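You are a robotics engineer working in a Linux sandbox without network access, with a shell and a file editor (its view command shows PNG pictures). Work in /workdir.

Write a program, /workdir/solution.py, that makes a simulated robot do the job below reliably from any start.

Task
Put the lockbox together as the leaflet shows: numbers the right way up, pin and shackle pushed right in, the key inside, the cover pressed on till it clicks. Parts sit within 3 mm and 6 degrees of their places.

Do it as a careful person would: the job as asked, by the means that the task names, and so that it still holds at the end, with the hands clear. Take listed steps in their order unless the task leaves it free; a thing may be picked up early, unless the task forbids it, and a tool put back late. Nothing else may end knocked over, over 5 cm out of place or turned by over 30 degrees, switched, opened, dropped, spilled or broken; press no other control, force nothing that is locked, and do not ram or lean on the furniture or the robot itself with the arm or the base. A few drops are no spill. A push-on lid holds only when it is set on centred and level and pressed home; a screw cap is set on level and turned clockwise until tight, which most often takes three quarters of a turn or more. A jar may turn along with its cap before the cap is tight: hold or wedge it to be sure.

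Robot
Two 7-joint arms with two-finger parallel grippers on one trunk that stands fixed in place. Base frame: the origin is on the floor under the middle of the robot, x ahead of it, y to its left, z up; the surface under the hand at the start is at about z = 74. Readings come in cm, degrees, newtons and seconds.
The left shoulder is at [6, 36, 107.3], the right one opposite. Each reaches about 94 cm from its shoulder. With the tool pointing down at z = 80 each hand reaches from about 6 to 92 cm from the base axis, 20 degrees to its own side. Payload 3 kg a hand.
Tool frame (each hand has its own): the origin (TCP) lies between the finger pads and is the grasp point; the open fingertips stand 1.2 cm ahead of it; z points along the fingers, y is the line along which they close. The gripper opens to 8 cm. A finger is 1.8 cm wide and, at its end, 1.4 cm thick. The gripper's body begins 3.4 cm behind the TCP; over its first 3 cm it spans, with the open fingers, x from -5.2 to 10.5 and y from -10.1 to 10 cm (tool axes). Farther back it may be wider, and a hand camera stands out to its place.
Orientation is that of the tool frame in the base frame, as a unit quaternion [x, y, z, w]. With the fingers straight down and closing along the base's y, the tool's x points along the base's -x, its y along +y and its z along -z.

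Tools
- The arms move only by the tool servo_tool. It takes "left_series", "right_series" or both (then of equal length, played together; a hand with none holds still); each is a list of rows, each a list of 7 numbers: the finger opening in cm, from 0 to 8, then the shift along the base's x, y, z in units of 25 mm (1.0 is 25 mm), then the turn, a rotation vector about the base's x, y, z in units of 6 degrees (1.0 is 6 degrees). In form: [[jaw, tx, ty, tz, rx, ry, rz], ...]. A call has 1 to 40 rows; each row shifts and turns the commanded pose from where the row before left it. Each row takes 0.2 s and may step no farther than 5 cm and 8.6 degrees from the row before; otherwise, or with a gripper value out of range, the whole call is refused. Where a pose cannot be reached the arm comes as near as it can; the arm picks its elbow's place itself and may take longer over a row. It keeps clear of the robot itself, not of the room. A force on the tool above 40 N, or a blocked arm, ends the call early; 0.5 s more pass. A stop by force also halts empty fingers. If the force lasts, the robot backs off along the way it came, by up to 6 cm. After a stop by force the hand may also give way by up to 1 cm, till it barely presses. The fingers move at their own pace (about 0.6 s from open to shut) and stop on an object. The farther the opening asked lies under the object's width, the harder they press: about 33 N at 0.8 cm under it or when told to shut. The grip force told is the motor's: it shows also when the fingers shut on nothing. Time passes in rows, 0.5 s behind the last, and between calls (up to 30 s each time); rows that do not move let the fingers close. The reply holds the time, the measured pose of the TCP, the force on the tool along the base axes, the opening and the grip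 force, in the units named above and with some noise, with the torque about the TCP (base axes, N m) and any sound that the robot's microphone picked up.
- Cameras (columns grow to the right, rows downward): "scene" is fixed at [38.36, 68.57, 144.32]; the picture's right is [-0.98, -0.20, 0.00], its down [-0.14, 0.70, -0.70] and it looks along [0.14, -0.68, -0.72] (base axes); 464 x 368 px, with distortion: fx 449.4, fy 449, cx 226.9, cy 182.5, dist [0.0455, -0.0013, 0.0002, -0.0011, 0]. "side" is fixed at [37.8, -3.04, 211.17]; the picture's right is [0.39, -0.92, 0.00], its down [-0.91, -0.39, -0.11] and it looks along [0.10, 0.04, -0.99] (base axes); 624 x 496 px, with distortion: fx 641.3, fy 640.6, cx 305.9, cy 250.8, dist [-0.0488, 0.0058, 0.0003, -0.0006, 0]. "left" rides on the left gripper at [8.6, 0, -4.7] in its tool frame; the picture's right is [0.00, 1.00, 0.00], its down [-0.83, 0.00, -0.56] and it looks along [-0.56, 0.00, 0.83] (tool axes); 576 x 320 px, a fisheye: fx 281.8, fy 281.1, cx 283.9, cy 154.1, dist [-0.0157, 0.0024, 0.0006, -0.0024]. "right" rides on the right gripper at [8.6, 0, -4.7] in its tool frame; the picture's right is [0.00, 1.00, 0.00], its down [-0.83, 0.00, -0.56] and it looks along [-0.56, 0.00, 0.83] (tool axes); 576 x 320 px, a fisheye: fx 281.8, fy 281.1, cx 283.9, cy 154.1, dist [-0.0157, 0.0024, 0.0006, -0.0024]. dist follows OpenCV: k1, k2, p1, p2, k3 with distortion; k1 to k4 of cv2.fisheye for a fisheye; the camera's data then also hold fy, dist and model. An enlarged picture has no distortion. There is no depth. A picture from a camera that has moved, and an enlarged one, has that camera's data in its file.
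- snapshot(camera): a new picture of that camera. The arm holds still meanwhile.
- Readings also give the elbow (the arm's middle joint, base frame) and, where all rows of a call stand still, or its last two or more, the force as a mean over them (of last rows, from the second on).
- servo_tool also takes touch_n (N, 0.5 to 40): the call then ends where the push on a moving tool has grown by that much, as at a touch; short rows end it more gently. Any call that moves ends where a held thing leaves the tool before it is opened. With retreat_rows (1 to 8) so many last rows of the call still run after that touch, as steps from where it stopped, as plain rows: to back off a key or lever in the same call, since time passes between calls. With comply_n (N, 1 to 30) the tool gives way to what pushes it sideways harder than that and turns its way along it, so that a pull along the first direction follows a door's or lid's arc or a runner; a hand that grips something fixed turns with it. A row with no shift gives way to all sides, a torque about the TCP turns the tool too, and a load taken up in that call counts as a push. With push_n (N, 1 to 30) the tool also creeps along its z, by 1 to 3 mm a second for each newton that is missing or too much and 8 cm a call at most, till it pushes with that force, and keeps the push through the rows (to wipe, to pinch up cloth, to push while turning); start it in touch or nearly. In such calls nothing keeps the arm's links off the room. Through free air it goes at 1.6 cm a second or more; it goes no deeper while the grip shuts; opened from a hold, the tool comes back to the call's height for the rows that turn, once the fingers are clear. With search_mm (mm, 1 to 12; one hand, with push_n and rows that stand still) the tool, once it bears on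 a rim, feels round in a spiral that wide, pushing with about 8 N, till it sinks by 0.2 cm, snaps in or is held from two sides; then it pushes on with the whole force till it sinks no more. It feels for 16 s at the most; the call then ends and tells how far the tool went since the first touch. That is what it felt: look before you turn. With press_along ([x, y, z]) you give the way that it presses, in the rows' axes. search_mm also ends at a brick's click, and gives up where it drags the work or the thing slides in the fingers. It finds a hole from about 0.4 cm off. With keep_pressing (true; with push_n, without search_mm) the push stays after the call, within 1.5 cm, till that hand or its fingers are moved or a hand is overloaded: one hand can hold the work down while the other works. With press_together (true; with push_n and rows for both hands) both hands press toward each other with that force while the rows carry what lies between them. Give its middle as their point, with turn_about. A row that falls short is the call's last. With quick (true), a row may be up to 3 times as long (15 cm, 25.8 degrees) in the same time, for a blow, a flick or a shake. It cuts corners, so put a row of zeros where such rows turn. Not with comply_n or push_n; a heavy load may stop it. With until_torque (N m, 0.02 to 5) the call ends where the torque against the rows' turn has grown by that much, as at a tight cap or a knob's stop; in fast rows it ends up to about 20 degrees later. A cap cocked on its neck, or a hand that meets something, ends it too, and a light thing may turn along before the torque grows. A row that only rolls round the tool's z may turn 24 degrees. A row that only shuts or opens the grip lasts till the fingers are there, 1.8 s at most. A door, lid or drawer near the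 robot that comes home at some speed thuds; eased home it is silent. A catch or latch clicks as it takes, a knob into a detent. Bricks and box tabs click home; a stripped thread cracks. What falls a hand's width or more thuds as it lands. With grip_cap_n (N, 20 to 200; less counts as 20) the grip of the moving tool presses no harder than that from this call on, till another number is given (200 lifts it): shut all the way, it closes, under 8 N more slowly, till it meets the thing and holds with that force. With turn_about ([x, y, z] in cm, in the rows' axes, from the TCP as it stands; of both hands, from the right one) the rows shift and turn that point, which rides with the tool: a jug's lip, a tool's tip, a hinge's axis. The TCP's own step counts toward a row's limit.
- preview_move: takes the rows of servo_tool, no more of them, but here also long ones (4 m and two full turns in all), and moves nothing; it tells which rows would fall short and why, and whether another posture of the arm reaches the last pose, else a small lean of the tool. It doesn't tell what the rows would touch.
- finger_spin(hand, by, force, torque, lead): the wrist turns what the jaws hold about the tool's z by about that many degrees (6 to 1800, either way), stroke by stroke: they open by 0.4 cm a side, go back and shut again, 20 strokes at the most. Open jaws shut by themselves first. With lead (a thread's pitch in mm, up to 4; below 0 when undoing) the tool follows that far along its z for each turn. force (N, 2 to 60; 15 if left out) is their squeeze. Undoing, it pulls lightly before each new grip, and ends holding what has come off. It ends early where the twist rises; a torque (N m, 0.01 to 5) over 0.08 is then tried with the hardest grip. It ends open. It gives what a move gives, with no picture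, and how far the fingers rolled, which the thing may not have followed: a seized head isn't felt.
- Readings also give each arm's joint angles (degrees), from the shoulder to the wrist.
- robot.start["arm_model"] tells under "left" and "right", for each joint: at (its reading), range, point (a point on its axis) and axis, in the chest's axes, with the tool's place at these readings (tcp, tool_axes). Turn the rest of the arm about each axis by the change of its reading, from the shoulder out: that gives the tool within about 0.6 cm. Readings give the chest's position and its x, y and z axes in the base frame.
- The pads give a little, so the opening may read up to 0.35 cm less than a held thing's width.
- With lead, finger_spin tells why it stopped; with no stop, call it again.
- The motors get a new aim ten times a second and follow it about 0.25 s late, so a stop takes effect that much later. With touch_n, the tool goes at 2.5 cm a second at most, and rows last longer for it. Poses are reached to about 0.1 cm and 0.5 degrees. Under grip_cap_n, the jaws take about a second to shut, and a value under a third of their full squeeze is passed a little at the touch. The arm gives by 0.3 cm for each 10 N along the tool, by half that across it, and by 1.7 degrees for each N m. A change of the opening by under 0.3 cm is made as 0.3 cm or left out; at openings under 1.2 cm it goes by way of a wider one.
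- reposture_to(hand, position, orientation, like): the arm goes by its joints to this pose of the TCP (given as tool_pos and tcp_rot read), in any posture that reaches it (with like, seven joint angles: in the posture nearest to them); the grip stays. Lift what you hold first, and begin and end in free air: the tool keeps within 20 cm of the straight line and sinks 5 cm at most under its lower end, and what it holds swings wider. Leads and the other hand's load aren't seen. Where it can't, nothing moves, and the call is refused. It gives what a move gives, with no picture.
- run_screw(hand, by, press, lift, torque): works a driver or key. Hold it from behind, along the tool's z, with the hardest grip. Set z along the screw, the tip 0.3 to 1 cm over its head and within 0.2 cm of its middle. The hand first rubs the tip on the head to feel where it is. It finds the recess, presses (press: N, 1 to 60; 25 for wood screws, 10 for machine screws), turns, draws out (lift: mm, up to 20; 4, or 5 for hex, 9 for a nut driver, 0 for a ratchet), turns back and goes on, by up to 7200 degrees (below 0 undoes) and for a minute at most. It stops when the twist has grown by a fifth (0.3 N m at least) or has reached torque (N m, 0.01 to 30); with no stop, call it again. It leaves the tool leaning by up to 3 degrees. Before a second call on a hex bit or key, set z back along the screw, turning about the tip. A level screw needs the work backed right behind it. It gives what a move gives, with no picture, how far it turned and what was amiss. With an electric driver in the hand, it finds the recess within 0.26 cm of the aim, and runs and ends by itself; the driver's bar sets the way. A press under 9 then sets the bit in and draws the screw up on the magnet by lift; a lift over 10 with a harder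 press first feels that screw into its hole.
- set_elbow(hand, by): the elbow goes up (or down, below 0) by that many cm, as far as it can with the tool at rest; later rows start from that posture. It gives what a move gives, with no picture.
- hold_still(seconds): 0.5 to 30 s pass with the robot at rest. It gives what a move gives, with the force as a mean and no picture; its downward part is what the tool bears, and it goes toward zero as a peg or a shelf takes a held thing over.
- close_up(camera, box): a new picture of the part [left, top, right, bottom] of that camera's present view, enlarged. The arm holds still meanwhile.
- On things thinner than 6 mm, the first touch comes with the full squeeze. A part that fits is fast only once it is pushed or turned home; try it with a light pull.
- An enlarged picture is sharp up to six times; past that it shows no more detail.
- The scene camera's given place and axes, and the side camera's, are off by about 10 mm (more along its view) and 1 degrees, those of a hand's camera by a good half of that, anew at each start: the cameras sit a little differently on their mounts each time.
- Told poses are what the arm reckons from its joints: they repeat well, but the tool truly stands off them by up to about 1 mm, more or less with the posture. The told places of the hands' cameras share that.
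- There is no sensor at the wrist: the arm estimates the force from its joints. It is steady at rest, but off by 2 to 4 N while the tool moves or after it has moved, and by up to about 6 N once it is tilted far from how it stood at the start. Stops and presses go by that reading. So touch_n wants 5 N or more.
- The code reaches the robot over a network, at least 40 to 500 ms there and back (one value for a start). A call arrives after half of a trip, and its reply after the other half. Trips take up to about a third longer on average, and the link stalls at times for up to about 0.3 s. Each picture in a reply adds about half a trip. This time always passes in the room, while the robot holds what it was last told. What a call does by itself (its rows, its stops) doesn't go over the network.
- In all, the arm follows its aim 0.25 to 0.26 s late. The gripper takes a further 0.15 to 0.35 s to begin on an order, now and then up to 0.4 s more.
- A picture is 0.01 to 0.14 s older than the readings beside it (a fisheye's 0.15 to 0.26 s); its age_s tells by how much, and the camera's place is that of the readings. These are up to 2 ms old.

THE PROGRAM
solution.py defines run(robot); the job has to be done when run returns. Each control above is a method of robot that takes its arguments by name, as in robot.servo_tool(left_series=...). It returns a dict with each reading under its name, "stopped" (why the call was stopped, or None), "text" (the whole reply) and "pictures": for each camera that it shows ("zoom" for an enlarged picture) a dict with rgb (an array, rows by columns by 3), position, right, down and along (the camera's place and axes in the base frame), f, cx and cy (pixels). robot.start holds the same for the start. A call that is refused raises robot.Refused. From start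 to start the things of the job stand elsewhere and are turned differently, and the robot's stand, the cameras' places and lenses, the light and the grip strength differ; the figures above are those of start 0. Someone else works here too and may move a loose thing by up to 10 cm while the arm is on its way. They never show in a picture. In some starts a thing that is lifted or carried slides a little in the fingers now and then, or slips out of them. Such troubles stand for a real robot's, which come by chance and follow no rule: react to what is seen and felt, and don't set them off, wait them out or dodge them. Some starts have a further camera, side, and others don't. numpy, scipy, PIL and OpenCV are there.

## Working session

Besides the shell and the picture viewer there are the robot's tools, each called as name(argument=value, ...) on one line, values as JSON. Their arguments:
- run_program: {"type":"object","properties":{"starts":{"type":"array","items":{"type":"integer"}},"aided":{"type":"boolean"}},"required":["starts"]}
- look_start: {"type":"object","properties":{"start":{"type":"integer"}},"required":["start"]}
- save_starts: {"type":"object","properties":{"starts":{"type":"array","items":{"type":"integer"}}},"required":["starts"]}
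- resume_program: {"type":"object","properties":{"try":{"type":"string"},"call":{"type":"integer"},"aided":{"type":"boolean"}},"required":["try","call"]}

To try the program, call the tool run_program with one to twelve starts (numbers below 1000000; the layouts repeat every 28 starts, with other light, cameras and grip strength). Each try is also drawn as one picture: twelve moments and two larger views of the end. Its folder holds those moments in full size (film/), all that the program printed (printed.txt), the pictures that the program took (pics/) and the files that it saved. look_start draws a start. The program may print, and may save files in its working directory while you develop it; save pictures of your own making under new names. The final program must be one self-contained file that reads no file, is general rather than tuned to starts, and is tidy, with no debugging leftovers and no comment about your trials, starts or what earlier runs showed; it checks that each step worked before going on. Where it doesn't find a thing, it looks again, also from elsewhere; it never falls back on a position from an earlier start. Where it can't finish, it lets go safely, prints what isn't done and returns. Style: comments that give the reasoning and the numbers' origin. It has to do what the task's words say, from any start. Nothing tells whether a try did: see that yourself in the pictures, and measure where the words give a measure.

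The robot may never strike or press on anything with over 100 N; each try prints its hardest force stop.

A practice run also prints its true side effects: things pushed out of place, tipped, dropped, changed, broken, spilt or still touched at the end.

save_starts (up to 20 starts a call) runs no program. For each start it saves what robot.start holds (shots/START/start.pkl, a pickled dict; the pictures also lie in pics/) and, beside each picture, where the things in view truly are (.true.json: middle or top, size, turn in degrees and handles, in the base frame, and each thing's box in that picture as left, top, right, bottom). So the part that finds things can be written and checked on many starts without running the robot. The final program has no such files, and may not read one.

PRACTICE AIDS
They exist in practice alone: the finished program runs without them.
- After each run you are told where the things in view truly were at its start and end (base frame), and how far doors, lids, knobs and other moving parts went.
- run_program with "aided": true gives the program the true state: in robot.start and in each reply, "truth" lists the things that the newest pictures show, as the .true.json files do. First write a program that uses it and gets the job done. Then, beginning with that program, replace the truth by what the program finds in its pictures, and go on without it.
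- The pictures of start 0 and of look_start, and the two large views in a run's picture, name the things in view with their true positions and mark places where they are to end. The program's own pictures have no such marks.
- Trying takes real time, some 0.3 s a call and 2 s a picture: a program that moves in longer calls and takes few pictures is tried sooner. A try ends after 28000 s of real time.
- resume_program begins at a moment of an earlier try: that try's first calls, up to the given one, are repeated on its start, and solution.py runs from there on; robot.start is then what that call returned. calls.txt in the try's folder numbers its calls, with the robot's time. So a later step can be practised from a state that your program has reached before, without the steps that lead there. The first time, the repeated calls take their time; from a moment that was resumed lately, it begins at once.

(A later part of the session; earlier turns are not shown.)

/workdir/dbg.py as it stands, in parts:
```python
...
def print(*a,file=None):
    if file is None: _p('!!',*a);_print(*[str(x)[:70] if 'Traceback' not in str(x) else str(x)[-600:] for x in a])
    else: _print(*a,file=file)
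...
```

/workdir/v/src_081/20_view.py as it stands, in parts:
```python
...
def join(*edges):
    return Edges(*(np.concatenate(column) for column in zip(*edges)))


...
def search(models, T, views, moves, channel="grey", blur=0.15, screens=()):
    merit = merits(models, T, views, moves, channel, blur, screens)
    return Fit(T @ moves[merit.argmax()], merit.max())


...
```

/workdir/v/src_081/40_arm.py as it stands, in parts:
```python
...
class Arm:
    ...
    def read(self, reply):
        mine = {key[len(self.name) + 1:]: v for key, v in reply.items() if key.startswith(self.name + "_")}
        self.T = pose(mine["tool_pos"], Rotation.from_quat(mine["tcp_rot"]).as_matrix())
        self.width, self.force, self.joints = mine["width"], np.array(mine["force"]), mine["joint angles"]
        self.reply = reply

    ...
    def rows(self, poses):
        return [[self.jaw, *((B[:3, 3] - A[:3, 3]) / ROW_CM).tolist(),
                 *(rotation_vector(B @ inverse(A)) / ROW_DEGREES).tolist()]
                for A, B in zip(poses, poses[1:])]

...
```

run_program(starts=[1197,1179,1190,1201,1202], aided=true)

```text
start 1197: the program ran to its end; ended at 2515 s after 1573 calls; force stops 0; side effects: none; picture: runs/083_start1197/film.png
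truly, at the start (base frame, cm): lockbox case middle [60.6, -7.0, 75.9], turned 103.0 degrees; number wheel middle [76.3, 7.0, 75.5], turned -135.0 degrees; number wheel middle [74.0, -3.6, 75.5], turned -120.0 degrees; number wheel middle [50.2, -21.9, 75.5], turned 152.0 degrees; axle pin middle [64.4, -32.8, 75.5], turned -86.0 degrees; steel shackle middle [83.4, -14.7, 76.2], turned -57.0 degrees; door key middle [66.4, 5.1, 74.5], turned -31.0 degrees; lockbox cover middle [75.5, 29.2, 75.2], turned 85.0 degrees; wheel holder middle [66.9, -28.5, 74.8], turned -86.0 degrees; cover rest block middle [72.0, 19.0, 75.2], turned -90.0 degrees; shackle block middle [82.3, -15.5, 74.9], turned -57.0 degrees
truly, at the end (base frame, cm): lockbox case middle [46.0, -7.8, 75.9], turned 13.0 degrees; number wheel middle [76.3, 7.0, 75.5], turned -135.0 degrees; number wheel middle [74.0, -3.6, 75.5], turned -120.0 degrees; number wheel middle [50.2, -21.9, 75.5], turned 152.0 degrees; axle pin middle [64.4, -32.8, 75.5], turned -86.0 degrees; steel shackle middle [83.4, -14.7, 76.2], turned -57.0 degrees; door key middle [72.4, 24.2, 75.3], turned -175.0 degrees; lockbox cover middle [75.5, 29.2, 75.2], turned 85.0 degrees
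the key isn't where it was seen; looking again
the key isn't where it was seen; looking again
the key isn't where it was seen; looking again
the key isn't where it was seen; looking again
the key isn't where it was seen; looking again
the key isn't where it was seen; looking again
the key isn't where it was seen; looking again
the key isn't where it was seen; looking again
the key isn't where it was seen; looking again
the key isn't where it was seen; looking again
the key isn't where it was seen; looking again
the key isn't where it was seen; looking again
the key isn't where it was seen; looking again
the key isn't where it was seen; looking again
STRESS key ok1 ok1 ok1 ok1 FAIL18
not done: key

start 1179: the program ran to its end; ended at 1952 s after 1536 calls; force stops 0; side effects: none; picture: runs/083_start1179/film.png
truly, at the start (base frame, cm): lockbox case middle [78.0, 6.8, 75.9], turned -64.0 degrees; number wheel middle [72.5, 17.1, 75.5], turned 87.0 degrees; number wheel middle [70.8, -25.5, 75.5], turned 99.0 degrees; number wheel middle [53.8, -7.1, 75.5], turned -175.0 degrees; axle pin middle [47.1, -20.7, 74.5], turned 31.0 degrees; steel shackle middle [82.3, -12.4, 76.2], turned -117.0 degrees; door key middle [53.6, 1.4, 74.5], turned -147.0 degrees; lockbox cover middle [69.7, 28.2, 76.4], turned -1.0 degrees; cover rest block middle [74.7, 32.7, 75.2], turned -67.0 degrees; wheel holder middle [66.0, -15.0, 74.8], turned -90.0 degrees; shackle block middle [81.1, -11.8, 74.9], turned -117.0 degrees
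truly, at the end (base frame, cm): lockbox case middle [78.1, 7.1, 75.9], turned -63.0 degrees; number wheel middle [72.5, 17.1, 75.5], turned 87.0 degrees; number wheel middle [70.8, -25.5, 75.5], turned 99.0 degrees; number wheel middle [53.8, -7.1, 75.5], turned -175.0 degrees; axle pin middle [47.1, -20.7, 74.5], turned 31.0 degrees; steel shackle middle [82.3, -12.4, 76.2], turned -117.0 degrees; door key middle [63.3, 10.5, 75.3], turned -58.0 degrees; lockbox cover middle [69.7, 28.2, 76.4], turned -1.0 degrees
the key isn't where it was seen; looking again
the left hand has lost what it held; looking again
the key isn't where it was seen; looking again
the key isn't where it was seen; looking again
the key isn't where it was seen; looking again
the key isn't where it was seen; looking again
the key isn't where it was seen; looking again
the key isn't where it was seen; looking again
the key isn't where it was seen; looking again
the left hand has lost what it held; looking again
the key isn't where it was seen; looking again
the key isn't where it was seen; looking again
the key isn't where it was seen; looking again
the key isn't where it was seen; looking again
STRESS key ok2 ok3 ok1 ok1 FAIL14
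not done: key

start 1190: the program ran to its end; ended at 1511 s after 1185 calls; force stops 0; side effects: none; picture: runs/083_start1190/film.png
truly, at the start (base frame, cm): lockbox case middle [71.4, 4.9, 75.9], turned -110.0 degrees; number wheel middle [85.4, 8.1, 75.5], turned 78.0 degrees; number wheel middle [55.1, 7.1, 75.5], turned -100.0 degrees; number wheel middle [78.4, -27.1, 75.5], turned 180.0 degrees; axle pin middle [57.5, -19.7, 74.5], turned -125.0 degrees; steel shackle middle [84.7, -13.0, 76.2], turned -97.0 degrees; door key middle [67.3, 19.8, 74.5], turned -35.0 degrees; lockbox cover middle [81.0, 26.0, 76.4], turned -125.0 degrees; wheel holder middle [71.0, -15.0, 74.8], turned -90.0 degrees; cover rest block middle [84.0, 20.0, 75.2], turned -108.0 degrees; shackle block middle [83.4, -12.9, 74.9], turned -97.0 degrees
truly, at the end (base frame, cm): lockbox case middle [71.4, 4.9, 75.9], turned -110.0 degrees; number wheel middle [85.4, 8.1, 75.5], turned 78.0 degrees; number wheel middle [55.1, 7.1, 75.5], turned -100.0 degrees; number wheel middle [78.4, -27.1, 75.5], turned 180.0 degrees; axle pin middle [57.5, -19.7, 74.5], turned -125.0 degrees; steel shackle middle [84.7, -13.0, 76.2], turned -97.0 degrees; door key middle [77.0, 22.4, 74.5], turned -107.0 degrees; lockbox cover middle [81.3, 26.9, 76.6], turned -115.0 degrees
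the fingers were stopped on their way to the key; looking again
the fingers were stopped on their way to the key; looking again
the fingers were stopped on their way to the key; looking again
the fingers were stopped on their way to the key; looking again
the fingers were stopped on their way to the key; looking again
the fingers were stopped on their way to the key; looking again
the fingers were stopped on their way to the key; looking again
the fingers were stopped on their way to the key; looking again
the fingers were stopped on their way to the key; looking again
the fingers were stopped on their way to the key; looking again
the fingers were stopped on their way to the key; looking again
the fingers were stopped on their way to the key; looking again
the fingers were stopped on their way to the key; looking again
the fingers were stopped on their way to the key; looking again
STRESS key ok1 FAIL14
not done: key

start 1201: the program ran to its end; ended at 1626 s after 1212 calls; force stops 0; side effects: none; picture: runs/083_start1201/film.png
truly, at the start (base frame, cm): lockbox case middle [74.8, -2.7, 75.9], turned -111.0 degrees; number wheel middle [46.9, -17.9, 75.5], turned -161.0 degrees; number wheel middle [66.8, -15.4, 75.5], turned -90.0 degrees; number wheel middle [52.1, -27.1, 75.5], turned -35.0 degrees; axle pin middle [60.1, -30.8, 75.5], turned -80.0 degrees; steel shackle middle [75.7, -25.1, 76.2], turned -73.0 degrees; door key middle [61.5, 10.5, 74.5], turned -167.0 degrees; lockbox cover middle [69.1, 25.1, 76.6], turned 3.0 degrees; wheel holder middle [62.1, -26.2, 74.8], turned -80.0 degrees; shackle block middle [74.4, -25.5, 74.9], turned -73.0 degrees; cover rest block middle [68.9, 21.0, 75.2], turned -85.0 degrees
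truly, at the end (base frame, cm): lockbox case middle [46.0, -2.0, 75.9], turned -81.0 degrees; number wheel middle [46.9, -17.9, 75.5], turned -161.0 degrees; number wheel middle [66.8, -15.4, 75.5], turned -90.0 degrees; number wheel middle [52.1, -27.1, 75.5], turned -35.0 degrees; axle pin middle [60.1, -30.8, 75.5], turned -80.0 degrees; steel shackle middle [75.7, -25.1, 76.2], turned -73.0 degrees; door key middle [74.5, 27.3, 76.8], turned 155.0 degrees; lockbox cover middle [69.0, 25.1, 76.6], turned 2.0 degrees
the key isn't where it was seen; looking again
the key isn't where it was seen; looking again
the key isn't where it was seen; looking again
the key isn't where it was seen; looking again
the key isn't where it was seen; looking again
the key isn't where it was seen; looking again
the key isn't where it was seen; looking again
the key isn't where it was seen; looking again
the key isn't where it was seen; looking again
the key isn't where it was seen; looking again
the key isn't where it was seen; looking again
the key isn't where it was seen; looking again
the key isn't where it was seen; looking again
the key isn't where it was seen; looking again
STRESS key ok1 FAIL16
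not done: key

start 1202: the program ran to its end; ended at 1651 s after 1369 calls; force stops 0; side effects: none; picture: runs/083_start1202/film.png
truly, at the start (base frame, cm): lockbox case middle [72.6, 3.6, 75.9], turned -14.0 degrees; number wheel middle [72.6, 22.4, 75.5], turned -151.0 degrees; number wheel middle [60.3, 2.6, 75.5], turned -104.0 degrees; number wheel middle [59.4, 10.7, 75.5], turned -74.0 degrees; axle pin middle [44.9, -15.4, 74.5], turned 161.0 degrees; steel shackle middle [72.7, -14.1, 76.2], turned -95.0 degrees; door key middle [51.0, 26.8, 74.5], turned 62.0 degrees; lockbox cover middle [64.6, 33.5, 76.5], turned 166.0 degrees; cover rest block middle [65.3, 30.8, 75.2], turned -91.0 degrees; wheel holder middle [61.0, -15.0, 74.8], turned -90.0 degrees; shackle block middle [71.4, -14.0, 74.9], turned -95.0 degrees; leaflet middle [93.6, -0.8, 87.3], turned -98.0 degrees
truly, at the end (base frame, cm): lockbox case middle [46.2, 4.1, 75.9], turned -134.0 degrees; number wheel middle [72.6, 22.4, 75.5], turned -151.0 degrees; number wheel middle [60.3, 2.6, 75.5], turned -104.0 degrees; number wheel middle [59.4, 10.7, 75.5], turned -74.0 degrees; axle pin middle [44.9, -15.4, 74.5], turned 161.0 degrees; steel shackle middle [72.7, -14.1, 76.2], turned -95.0 degrees; door key middle [59.0, 37.7, 76.8], turned 145.0 degrees; lockbox cover middle [64.7, 33.4, 76.5], turned 174.0 degrees
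the key isn't where it was seen; looking again
the key isn't where it was seen; looking again
the key isn't where it was seen; looking again
the key isn't where it was seen; looking again
the key isn't where it was seen; looking again
the key isn't where it was seen; looking again
the key isn't where it was seen; looking again
the key isn't where it was seen; looking again
the key isn't where it was seen; looking again
the key isn't where it was seen; looking again
the key isn't where it was seen; looking again
the key isn't where it was seen; looking again
the key isn't where it was seen; looking again
the key isn't where it was seen; looking again
the key isn't where it was seen; looking again
STRESS key ok2 FAIL17
not done: key
```

```bash
cd /workdir; for s in 1197 1179 1190 1201 1202; do echo == $s; grep "STRESS\|SURVEY\|SWEEP\|FALLEN key\|measure key\|PLAN\|lost\|lowered" runs/083_start$s/dbg.txt | cut -c1-150 | awk '{a[NR]=$0} /STRESS dropped/{n=NR} END{for(i=n;i<=NR&&i<n+22;i++)print a[i]}'; done; grep -c SWEEP runs/083*/dbg.txt
```

```text
== 1197
[322] 521s STRESS dropped [71.96 23.89 75.2 ] 31.62131184311707
[392] 630s   FALLEN key 0.44 3 [72.42 23.93 75.4 ] [  3. -28.] off [-0.69 -0.15  0.91]
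[460] 736s   FALLEN key 0.43 3 [72.42 23.95 75.42] [  5. -26.] off [-0.41 -0.26  0.93]
[515] 816s SURVEY case(60.6 -7.2 102)
[515] 816s SWEEP [73.11 24.08 74.49] left [75.35 21.55 78.03] [74.26 25.91 78.03] None
[519] 834s   lowered [0.06 0.03 0.07] [-2.4 -1.1  1.4] rows left None
[595] 957s   FALLEN key 0.44 3 [72.42 23.9  75.51] [  4. -26.] off [-0.91 -0.65  1.02]
[662] 1063s   FALLEN key 0.43 3 [72.39 23.9  75.5 ] [  4. -26.] off [-0.47 -0.32  1.01]
[726] 1165s   FALLEN key 0.45 3 [72.4  23.92 75.53] [  4. -31.] off [-0.99 -0.91  1.04]
[784] 1248s SURVEY case(60.6 -7.0 102)
[784] 1248s SWEEP [73.33 24.55 74.49] left [75.07 21.65 78.03] [74.8  26.14 78.03] None
[789] 1268s   lowered [ 0.02 -0.1   0.01] [-0.3 -0.1  1.2] rows left None
[804] 1298s   lowered [-0.05  0.03  0.06] [-1.1 -0.4  0.1] rows left None
[809] 1306s   lowered [ 0.02  0.03 -0.03] [-0.4  1.3 -0.1] rows left None
[818] 1324s   lowered [-0.01  0.08  0.09] [-0.8 -0.1 -6. ] rows left None
[895] 1444s   FALLEN key 0.42 3 [72.35 23.89 75.99] [ 2. 31.] off [-0.48 -0.29  1.5 ]
[966] 1555s   FALLEN key 0.43 3 [72.39 23.9  75.48] [  5. -25.] off [-0.96 -0.92  0.99]
[1028] 1652s   FALLEN key 0.43 3 [72.43 23.92 75.46] [  4. -27.] off [-0.94 -0.59  0.97]
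[1083] 1732s SURVEY case(46.0 -7.8 13)
[1083] 1732s SWEEP [72.83 24.18 74.49] left [74.57 21.28 78.03] [74.3  25.77 78.03] None
[1088] 1749s   lowered [-0.04  0.03 -0.14] [-1.1 -0.6  1.6] rows left None
[1155] 1857s   FALLEN key 0.44 3 [72.33 23.95 75.93] [ 2. 33.] off [-1.08 -0.87  1.44]
== 1179
[567] 743s STRESS dropped [82.31 31.27 75.2 ] 31.643129746552166
[635] 830s   FALLEN key 0.67 3 [82.35 31.27 77.09] [ 1. -0.] off [-2.12  0.24  2.59]
[635] 830s SURVEY case(78.1 6.7 -64) key(82.3 31.3 32)
[635] 830s PLAN key : key at [82.3 31.3] 32, left arm, cost 0.6 (grip 0 lean 1) -> [48. 18.] 152
[640] 841s   measure key 0.69 [-0.1   0.03  0.08  0.02]
[642] 845s   lowered [ 0.01  0.03 -0.09] [-1.3 -0.1  0.4] rows left None
[643] 845s   measure key 0.74 [-0.06 -0.03 -0.05 -0.14]
[647] 850s   lowered [-0.05 -0.01  0.05] [1.3 0.  1.2] rows left None
[653] 861s !! the left hand has lost what it held; looking again
[706] 921s SURVEY case(78.2 6.7 -64) key(67.6 13.1 -68)
[706] 921s PLAN key : key at [67.6 13.1] -68, left arm, cost 0.6 (grip 0 lean 0) 
[711] 933s   measure key 0.23 [ 0.48 -0.72 -0.    6.42]
[780] 1016s SURVEY case(78.2 6.7 -64) key(67.5 12.9 -68)
[780] 1016s PLAN key : key at [67.5 12.9] -68, left arm, cost 0.6 (grip 0 lean 0) 
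[785] 1028s   measure key 0.26 [ 0.29 -0.51 -0.    5.98]
[861] 1120s SURVEY case(78.1 6.8 -64) key(68.0 12.9 -82)
[861] 1120s PLAN key : key at [68.  12.9] -82, left arm, cost 0.7 (grip 0 lean 0) 
[869] 1138s   measure key 0.33 [ 0.28 -0.44 -0.    1.72]
[932] 1213s SURVEY case(78.1 6.7 -64)
[932] 1213s SWEEP [67.62 13.1  74.5 ] left [69.84 15.66 76.74] [65.65 14.   76.74] None
[936] 1229s   lowered [ 0.   -0.03 -0.02] [0.3 0.6 1.6] rows left None
[991] 1300s SURVEY case(78.1 6.7 -64) key(65.7 12.0 -58)
== 1190
[99] 127s STRESS dropped [77.78 22.69 75.2 ] 137.94807708301894
[170] 208s   FALLEN key 0.63 3 [77.34 22.34 74.85] [-0. 17.] off [0.12 0.57 0.36]
[170] 208s SURVEY case(71.4 4.8 -110) key(77.3 22.3 -105)
[170] 208s PLAN key : key at [77.3 22.3] -105, left arm, cost -1.0 (grip 0 lean 0) -> [71.34 19.34] -105
[174] 216s   lowered [ 0.06 -0.    1.53] [-0.7 -1.3  2.3] rows left None
[235] 289s   FALLEN key 0.58 3 [76.8  22.56 74.41] [ 0. -1.] off [-0.06 -0.06 -0.08]
[235] 289s SURVEY case(71.4 5.1 -110) key(76.8 22.6 -107)
[235] 289s PLAN key : key at [76.8 22.6] -107, left arm, cost -1.2 (grip 0 lean 0) -> [70.8  19.56] -107
[240] 300s   lowered [ 0.04 -0.02  2.11] [-1.2 -0.4  4.1] rows left None
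[311] 381s   FALLEN key 0.70 3 [76.83 22.55 74.39] [-1.  3.] off [ 0.08  0.05 -0.1 ]
[311] 381s SURVEY case(71.4 5.0 -110) key(76.8 22.5 -106)
[311] 381s PLAN key : key at [76.8 22.5] -106, left arm, cost -1.2 (grip 0 lean 0) -> [71.83 19.55] -106
[316] 396s   lowered [ 0.07 -0.03  2.13] [-1.4 -0.6  3.9] rows left None
[382] 476s   FALLEN key 0.60 3 [76.85 22.59 74.34] [-0.  2.] off [ 0.15  0.39 -0.15]
[382] 476s SURVEY case(71.4 4.9 -110) key(76.8 22.6 -106)
[382] 476s PLAN key : key at [76.8 22.6] -106, left arm, cost -0.6 (grip 0 lean 0) -> [71.85 19.59] -106
[387] 484s   lowered [-0.04 -0.01  2.13] [-1.8  0.8  5.6] rows left None
[453] 561s   FALLEN key 0.66 3 [76.93 22.37 74.47] [-1.  2.] off [ 0.07 -0.08 -0.02]
[453] 561s SURVEY case(71.3 5.0 -110) key(76.9 22.4 -106)
[453] 561s PLAN key : key at [76.9 22.4] -106, left arm, cost -1.1 (grip 0 lean 0) -> [71.93 19.37] -106
[458] 572s   lowered [ 0.05 -0.06  2.43] [-1.   0.2  2.5] rows left None
[537] 671s   FALLEN key 0.65 3 [76.92 22.37 74.39] [-2.  5.] off [ 0.12  0.09 -0.1 ]
== 1201
[102] 151s STRESS dropped [73.08 27.4  75.2 ] -152.26793317261217
[167] 236s   FALLEN key 0.26 3 [75.24 28.8  74.7 ] [-47.  -1.] off [-0.93 -0.21  0.19]
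[236] 327s   FALLEN key 0.27 3 [73.94 25.24 75.94] [10. -9.] off [-0.35 -0.51  1.43]
[308] 420s   FALLEN key 0.16 3 [75.45 28.9  76.84] [37.  7.] off [-0.74 -0.62  2.33]
[376] 509s   FALLEN key 0.31 3 [73.85 25.21 76.36] [15. -7.] off [-0.47 -0.16  1.85]
[448] 602s   FALLEN key 0.28 3 [73.85 25.17 76.21] [ 13. -15.] off [-0.49 -0.67  1.7 ]
[517] 694s   FALLEN key 0.25 3 [75.3  28.85 74.82] [-45.  -1.] off [-0.64 -0.36  0.31]
[573] 760s SURVEY case(74.8 -2.7 -111)
[573] 760s SWEEP [76.18 29.01 74.51] left [72.93 29.94 76.75] [76.2  26.85 76.75] None
[577] 775s   lowered [0.06 0.02 0.82] [-0.6  0.4  0.1] rows left None
[649] 870s   FALLEN key 0.28 3 [73.92 25.3  76.17] [15. -1.] off [-0.36 -0.43  1.66]
[715] 958s   FALLEN key 0.26 3 [75.18 28.97 74.88] [-42.   4.] off [-1.02 -0.5   0.37]
[781] 1046s   FALLEN key 0.21 3 [75.3  29.35 75.  ] [-19.  13.] off [-0.94  0.25  0.49]
[847] 1134s   FALLEN key 0.30 3 [73.86 25.2  76.16] [ 14. -12.] off [-0.45 -0.59  1.65]
[913] 1222s   FALLEN key 0.21 3 [75.22 29.04 75.02] [-39.   6.] off [-0.53  0.16  0.51]
[968] 1287s SURVEY case(74.7 -2.7 -111)
[968] 1287s SWEEP [74.28 25.73 74.51] left [72.41 29.29 76.75] [75.72 26.24 76.75] None
[973] 1302s   lowered [0.04 0.01 0.99] [0.7 0.6 0.1] rows left None
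[987] 1324s   lowered [-0.03  0.02 -0.11] [-1.4  0.2 -0.8] rows left None
[991] 1329s   lowered [ 0.02 -0.03  0.06] [-0.8 -0.1 -1.3] rows left None
[998] 1344s   lowered [-0.02  0.01  0.09] [-0.5  1.6 -6.6] rows left None
[1072] 1440s   FALLEN key 0.26 3 [73.92 25.16 76.01] [  5. -14.] off [-0.35 -0.61  1.5 ]
== 1202
[164] 212s STRESS dropped [60.2  37.91 75.2 ] -174.89089439918416
[247] 313s   FALLEN key 0.23 3 [59.08 38.   75.61] [ 29. -42.] off [ 0.34 -1.25  1.1 ]
[318] 399s   FALLEN key 0.20 3 [59.32 36.   75.04] [-22.  44.] off [-0.18 -0.22  0.53]
[390] 482s   FALLEN key 0.24 3 [60.32 37.4  74.7 ] [-37. -34.] off [-0.66 -0.66  0.19]
[458] 558s   FALLEN key 0.21 3 [59.34 36.01 74.94] [-23.  44.] off [-0.18 -0.42  0.43]
[509] 613s SURVEY case(72.6 3.6 -14)
[509] 613s SWEEP [58.73 39.25 74.51] left [62.06 39.88 76.75] [58.52 37.1  76.75] None
[514] 631s   lowered [0.06 0.04 0.18] [0.  1.1 2.2] rows left None
[594] 729s   FALLEN key 0.22 3 [59.31 36.01 75.  ] [-23.  44.] off [-0.26  0.    0.49]
[668] 820s   FALLEN key 0.23 3 [58.78 38.18 75.6 ] [ 25. -46.] off [ 0.09 -1.12  1.09]
[741] 906s   FALLEN key 0.21 3 [59.38 36.06 75.04] [-23.  32.] off [-0.08 -0.1   0.53]
[798] 970s SURVEY case(72.6 3.6 -14)
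[798] 970s SWEEP [59.57 36.   74.51] left [62.55 37.6  76.75] [58.05 37.55 76.75] None
[803] 987s   lowered [0.01 0.04 2.51] [0.  1.1 1.9] rows left None
[813] 1005s   lowered [ 0.05 -0.02 -0.01] [-1.1  1.3  1.3] rows left None
[817] 1010s   lowered [ 0.01 -0.05  0.  ] [-0.2  0.5  3.2] rows left None
[826] 1026s   lowered [0.1  0.05 0.14] [ 0.   1.9 -4.2] rows left None
[897] 1106s   FALLEN key 0.21 3 [59.28 36.02 75.08] [-22.  43.] off [-0.15 -0.36  0.57]
[966] 1184s   FALLEN key 0.24 3 [59.22 36.17 75.24] [-19.  44.] off [-0.37 -0.06  0.73]
[1036] 1262s   FALLEN key 0.21 3 [59.33 36.03 74.95] [-20.  44.] off [-0.21  0.01  0.44]
[1082] 1312s SURVEY case(46.1 4.0 -133)
[1082] 1312s SWEEP [59.44 36.39 74.51] left [62.33 38.13 76.75] [57.84 37.85 76.75] None
runs/083_start1179/dbg.txt:2
runs/083_start1190/dbg.txt:0
runs/083_start1197/dbg.txt:4
runs/083_start1201/dbg.txt:2
runs/083_start1202/dbg.txt:3
```

```bash
cd /workdir; python3 - <<'E'
import glob,re,collections
c=collections.Counter();n=0;rows=[]
for f in sorted(glob.glob('runs/*/dbg.txt')):
    run=int(f[5:8])
    if run<45: continue
    L=open(f).read().split('\n')
    if any('STRESS' in l for l in L): continue
    n+=1;last=None
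    for i,l in enumerate(L):
        m=re.search(r'PLAN .* : (\w+) at',l)
        if m: last=m.group(1)
        if '!!' in l and ('has lost' in l or 'has slipped' in l or 'slid far' in l):
            k='lost' if 'slid far' not in l else 'slid'
            if 'INJECTED' in ''.join(L[max(0,i-3):i]): k='inj'
            c[last,k]+=1
            if last=='key': rows.append((f[5:-8],k,[x[x.index('s ')+2:][:60] for x in L[i+1:i+12] if 'measure key' in x][:1]))
print(n,c)
for r in rows: print(r)
E
```

```text
112 Counter({('shackle', 'lost'): 27, ('wheel', 'lost'): 23, ('pin', 'lost'): 21, ('cover', 'lost'): 11, ('key', 'lost'): 10, ('shackle', 'slid'): 10, ('case', 'lost'): 10, ('wheel', 'slid'): 2, ('pin', 'slid'): 1})
('045_start46', 'lost', ['  measure key 0.11 [-0.28  0.01  0.    1.29]'])
('061_start207', 'lost', ['  measure key 0.19 [-0.32  0.04  0.    2.03]'])
('061_start211', 'lost', ['  measure key 0.23 [-0.4   0.01  0.    0.47]'])
('062_start216', 'lost', ['  measure key 0.33 [-0.41  0.11  0.    3.58]'])
('070_start234', 'lost', ['  measure key 0.18 [-0.31  0.17  0.    0.56]'])
('072_start246', 'lost', ['  measure key 0.10 [-0.37  0.27 -0.    7.81]'])
('075_start262', 'lost', ['  measure key 0.13 [-0.22  0.14 -0.   -0.45]'])
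('075_start262', 'lost', ['  measure key 0.15 [-0.24  0.04  0.   -0.04]'])
('076_start269', 'lost', ['  measure key 0.17 [-0.43 -0.01  0.    0.46]'])
('076_start270', 'lost', ['  measure key 0.13 [-0.45 -0.21 -0.   -6.24]'])
```

```bash
cd /workdir; sed -n 110,310p src/50_find.py; ls runs/083_start1179/n7*_key.jpg runs/083_start1179/n8*_key.jpg runs/083_start1202/n*fallen*.jpg | head
```

```text
def case_reversed(T, view, screens):
    """The case's best score the other way round. The wrong way round it still fits half of its edges."""
    return max(measure(CASE, T @ shift(0, y, 0) @ turn(Z, 180), view, 0.75, 3, screens).score
               for y in (-2.6, -1.3, 0, 1.3, 2.6))


def spot(part, T, views, moves, blur, screens):
    """The best of the poses T @ move. The shackle's gleam is thin, and bears less blur than an outline."""
    guises, blur = ((GLEAM, SHADE, STEEL), 0.6 * blur) if part is SHACKLE else ((part,), blur)
    merit = sum(merits(guise.edges, T, views, moves, guise.channel, blur, screens) for guise in guises)
    return Fit(T @ moves[merit.argmax()], merit.max())


def measure_tilted(part, T, views, screens=()):
    """A part that may lean on something, by up to about 30 degrees, and is known to within 1 cm."""
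    step = min(10.0, math.degrees(0.4 / np.linalg.norm(part.high[:2])))  # its ends then move by about the blur
    roll, yaw, across = part not in (PIN, WHEEL), 28 if part is WHEEL else 2 * step, 0.6 if part is COVER else 0.9
    coarse = grid((across, 0.3), (across, 0.3), (0.9, 0.3), (28 * roll, step), (26, 1.4 * step), (yaw, step))
    fine = grid((0.3, 0.15), (0.45, 0.15), (0.3, 0.15), (step * roll, step / 2), (step, step / 2), (step, step / 2))
    for moves, blur in ((coarse, 0.3), (fine, 0.12)):
        T = spot(part, T, views, moves, blur, screens).T
    spread = (1, 1, 1, 9 if roll else 0.01, 9, 9)
    if part is SHACKLE:
        T = fit(SHINING.edges, T, views, spread, part.channel, 0.25, screens).T
    return fit(part.edges, T, views, spread, part.channel, 0.25, screens)


def measure_cover(T, views, screens):
    """The wrong way round, 0.8 of its edges still fit, and 0.55 fit the open case: the letters have to show too."""
    T, score = measure_tilted(COVER, T, views, screens)
    return Fit(T, score * (0.5 + 0.5 * max(contrast(LETTERS, T, view, screens) for view in views)))


def measure_fallen(part, T, views, screens):
    """A part that seemed to lie on the table at T, but may be on a block, and 2.5 cm off for that.
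    Of the shackle only the bow may have been seen, which doesn't tell where its legs point."""
    pivot, rough = pose(carry(T, (0, 1.5 * (part is SHACKLE), 0))), []
    moves = grid((2.4, 0.3), (2.4, 0.3), (0.3, 0.3), 0, 0, (12, 6))
    for height, yaw in itertools.product((0.3, 1.2, 2.1), range(0, 360, 30) if part is SHACKLE else (0,)):
        own = turn(Z, yaw) @ inverse(pivot) @ T
        rough.append(spot(part, raised(pivot @ own, height), views, inverse(own) @ moves @ own, 0.35, screens))
    rough.sort(key=lambda found: -found.score)
    found = best_fit(measure_tilted(part, start, views, screens) for start in (T, *(found.T for found in rough[:4])))
    # Up to 0.65 of the shackle's edges also fit it end for end, or with one leg taken for the other.
    mixups = [shift(0, -2.2, 0) @ turn(Z, 180),
              *(shift(x, 0, 0) @ turn(Y, math.copysign(13, x)) @ shift(x, 0, 0) for x in (LEG, -LEG))]
    for _ in range(2):
        if part is SHACKLE and found.score < 0.7:
            found = best_fit([found, *(measure_tilted(part, found.T @ mixup, views, screens) for mixup in mixups)])
    return found


def measure_held(part, T, view, screens):
    """Between the pads a part can slide along the tool's x and z and turn about its y; the shackle's
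    legs can also slide each by itself, while a wheel hardly turns. Of two like fits the smaller slide is believed."""
    held, roll = inverse(view.tool) @ T, part is SHACKLE

    def doubt(moves):
        return 0.1 * np.linalg.norm((moves - np.eye(4)) * (2, 2, 2, 1), axis=(-2, -1))

    moves = grid((0.8, 0.08), 0, (1, 0.1), (6 * roll, 2), (3 if part is WHEEL else 12, 1), 0)
    merit = merits(mounted(part.edges, held), view.tool, [view], moves, part.channel, 0.07, screens) - doubt(moves)
    fits = [refine(part, frame @ held, view, (0.2, 0.1, 0.2, 0.5 + 2 * roll, 2, 1.5), screens, frame)
            for frame in (view.tool, view.tool @ moves[merit.argmax()])]
    return max(fits, key=lambda found: found.score - doubt(inverse(view.tool) @ found.T @ inverse(held)))


def measure_slide(T, view, way, distances, screens):
    """The case when it has gone one of these distances along a way, scored by the strength of its edges in view.
    That may be only the top of one wall, and in sunlight this is brighter than the shade beside it."""
    edges = functools.partial(case_edges, against=either_way)
    moves = np.array([pose(distance * way @ T[:3, :3]) for distance in distances])
    T, merit = search(edges, T, [view], moves, CASE.channel, 0.08, screens)
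    return Fit(T, merit / max(view.holds(trace(edges, T, view, screens).pixels).mean(), 0.03))


class Overview:
    """A view from well above the table, with its pixels sorted by material."""

    def __init__(self, view, table):
        self.view, self.table = view, table
        self.hand = [(view.tool, *box) for box in finger_boxes(8.0)]
        self.usable = ~np.any([silhouette(view, *finger, 0.35) for finger in self.hand], 0)
        self.untaken = self.usable.copy()  # the pixels that no thing has been found in yet
        # Most of the work area is bare table, so the median there is the table's colour.
        pixels = view.project(level_grid(range(36, 80), range(-40, 40), table))
        u, v = pixels[view.holds(pixels)].astype(int).T
        self.tints = {}
        for tint, (channel, limit) in TINTS.items():
            image = view.channel(channel)
            self.tints[tint] = (image - np.median(image[v, u])) / limit > 1
        self.tints["dark"] &= ~self.tints["wood"]
        # Lines that are brighter, or darker, than both their sides.
        for tint, kind, cm, limit in (("gleam", cv2.MORPH_TOPHAT, 0.8, 0.15), ("shade", cv2.MORPH_BLACKHAT, 1.8, 0.1)):
            width = 2 * round(cm / 2 * view.f / (view.eye[2] - table)) + 1
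            lines = cv2.morphologyEx(view.channel("grey"), kind, np.ones((width, width))) > limit
            if tint == "shade":
                lines &= ~self.tints["wood"] & ~self.tints["dark"]
            labels, _ = ndimage.label(lines)
            self.tints[tint] = lines & (np.bincount(labels.ravel())[labels] > 0.4 * width ** 2)

    def at(self, mask, points):
        """A mask's values at points in the room; False outside the usable picture."""
        pixels = self.view.project(points)
        inside = self.view.holds(pixels)
        u, v = np.moveaxis(np.where(inside[..., None], np.rint(pixels), 0).astype(int), -1, 0)
        return inside & (mask & self.usable)[v, u]

    def spots(self, rest):
        """Groups of places where a rest's anchor may be."""
        level = self.table + carry(rest.lift, rest.anchor)[2]
        near = rest.near * self.view.f / (self.view.eye[2] - level)
        tint = self.tints[rest.tint] & self.untaken
        mask = (ndimage.distance_transform_edt(~tint) <= abs(near)) & tint.any()
        if near < 0:
            # Windows, letters and the shackle's legs leave holes in a tint, and it may go on behind the fingers.
            tint = cv2.morphologyEx(np.uint8(tint), cv2.MORPH_CLOSE, np.ones((2 * int(-0.6 * near) + 1,) * 2))
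            mask &= ndimage.distance_transform_edt(ndimage.binary_fill_holes(tint) | ~self.usable) > -near
        labels, count = ndimage.label(mask)
        for label in range(1, count + 1):
            places = self.view.on_level(np.argwhere(labels == label)[:, ::-1], level)
            places = places[unit(self.view.eye - places)[:, 2] > 0.7]  # seen within 45 degrees of the vertical
            places = np.unique(np.rint(places[:, :2] / rest.step), axis=0) * rest.step
            if len(places):
                yield np.c_[places, np.full(len(places), level)]

    def candidates(self, rest):
        """Fits of a part, scored by how strong and how complete its edges are."""
        part = rest.guise or rest.part
        for places in self.spots(rest):
            middle = places.mean(0)
            poses, merit = sweep(part, self.view, pose(middle - carry(rest.lift, rest.anchor)) @ rest.lift,
                                 np.arange(0, 180 if rest is WHEEL_STANDING else 360, rest.turn), places - middle,
                                 0.7 * rest.step, self.hand, rest.anchor)
            # Wheels may stand close together, in one group, and the case's compartments look alike.
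            for _ in range(3 if part in (WHEEL, CASE) else 1):
                if merit.max() > 0.2:
                    T = poses[merit.argmax()]
                    # Blurred, the case looks much the same either way round.
                    for yaw in (0, 180) if part is CASE else (0,):
                        found = refine(part, T @ turn(Z, yaw), self.view, FLAT, self.hand, pose(T[:3, 3]))
                        yield Fit(found.T, contrast(part, found.T, self.view, self.hand) * (0.5 + 0.5 * found.score))
                    merit[np.linalg.norm(poses[:, :3, 3] - T[:3, 3], axis=1) < 1.5] = -1


def find_leaflet(view, table):
    """It faces the robot from the far side of the work area."""
    T = shift(82, 0, table) @ turn(Z, -90)
    rough = search(LEAFLET.edges, T, [view], grid((32, 1), (22, 1), 0, 0, 0, (24, 4)), blur=0.8)
    return search(LEAFLET.edges, rough.T, [view], grid((1.2, 0.3), (1.2, 0.3), 0, 0, 0, (4, 1)), blur=0.3)


def find_near_edge(view, table):
    """The table's edge on the robot's side, as a pose whose x points onto the table."""
    T = shift(28, view.eye[1], table)
    moves = grid((16, 0.25), 0, 0, 0, 0, (10, 1))
    merit = merits(lambda eye: line((0, -22, 0), (0, 22, 0), -X, 0.5), T, [view], moves, blur=0.3)
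    # The robot's own base has straight edges too, but they lie nearer.
    clear = merit > 0.5 * merit.max()
    farthest = clear & (moves[:, 0, 3] > moves[clear, 0, 3].max() - 2)
    return T @ moves[np.where(farthest, merit, -1).argmax()]


# The digits 0 to 9 as one stroke each, in hundredths of a cm to the right and down from their middles.
DIGITS = (((-11, -27), (11, -27), (11, 27), (-11, 27), (-11, -27)),
          ((-7, -20), (3, -27), (3, 28)),
          ((-11, -16), (-11, -27), (11, -27), (11, -10), (-11, 17), (-11, 27), (11, 27)),
          ((-11, -16), (-11, -27), (11, -27), (11, -2), (0, -2), (11, -2), (11, 27), (-11, 27), (-11, 15)),
          ((6, 27), (6, -27), (-12, 13), (12, 13)),
          ((11, -27), (-9, -27), (-11, -4), (11, -7), (11, 27), (-11, 27), (-11, 16)),
          ((-11, -5), (11, -5), (11, 27), (-11, 27), (-11, -27), (11, -27), (11, -19)),
          ((-11, -27), (11, -27), (-4, 27)),
          ((11, -2), (11, -27), (-11, -27), (-11, -2), (11, -2), (11, 27), (-11, 27), (-11, -2)),
          ((11, 5), (-11, 5), (-11, -27), (11, -27), (11, 27), (-11, 27), (-11, 19)))


def digit_strip():
    """The ink on a wheel's band (10 cm round), with a row for each degree."""
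    canvas = np.zeros((1000, 58), np.uint8)
    strokes = [np.int32(stroke) + (29, 50 + 100 * digit) for digit, stroke in enumerate(DIGITS)]
    cv2.polylines(canvas, strokes, False, 255, 10)
    return cv2.GaussianBlur(cv2.resize(np.float32(canvas), (21, 360), interpolation=cv2.INTER_AREA), (0, 0), 1.0)


def digits_upright(view, W):
    """Above 0 if the digits of the wheel at W stand upright toward its y; the size tells how clearly."""
    eye = carry(inverse(W), view.eye)
    angle = math.atan2(-eye[1], eye[2]) + np.radians(np.arange(-66, 67))[:, None]
    x = np.radians(np.arange(-13, 14)) * 1.595
    band = np.stack(np.broadcast_arrays(x, -1.595 * np.sin(angle), 1.595 * np.cos(angle)), -1)
    grey = np.nan_to_num(view.sample(view.channel("grey"), view.project(carry(W, band))))
    # Each row is compared with its own white, as the band darkens round the wheel.
    ink = np.float32(1 - np.exp(grey - grey.max(1, keepdims=True)))
    strip = np.tile(digit_strip(), (2, 1))
    misfits = [1 - max(cv2.matchTemplate(strip, seen[:, k:k + 21].copy(), cv2.TM_CCOEFF_NORMED).max()
                       for k in range(7)) for seen in (ink, ink[::-1, ::-1])]
    return math.log(misfits[1] / misfits[0])
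runs/083_start1179/n711_key.jpg
runs/083_start1179/n785_key.jpg
runs/083_start1179/n869_key.jpg
runs/083_start1202/n1036_fallen.jpg
runs/083_start1202/n1156_fallen.jpg
runs/083_start1202/n1226_fallen.jpg
runs/083_start1202/n1297_fallen.jpg
runs/083_start1202/n1365_fallen.jpg
runs/083_start1202/n247_fallen.jpg
runs/083_start1202/n318_fallen.jpg
```

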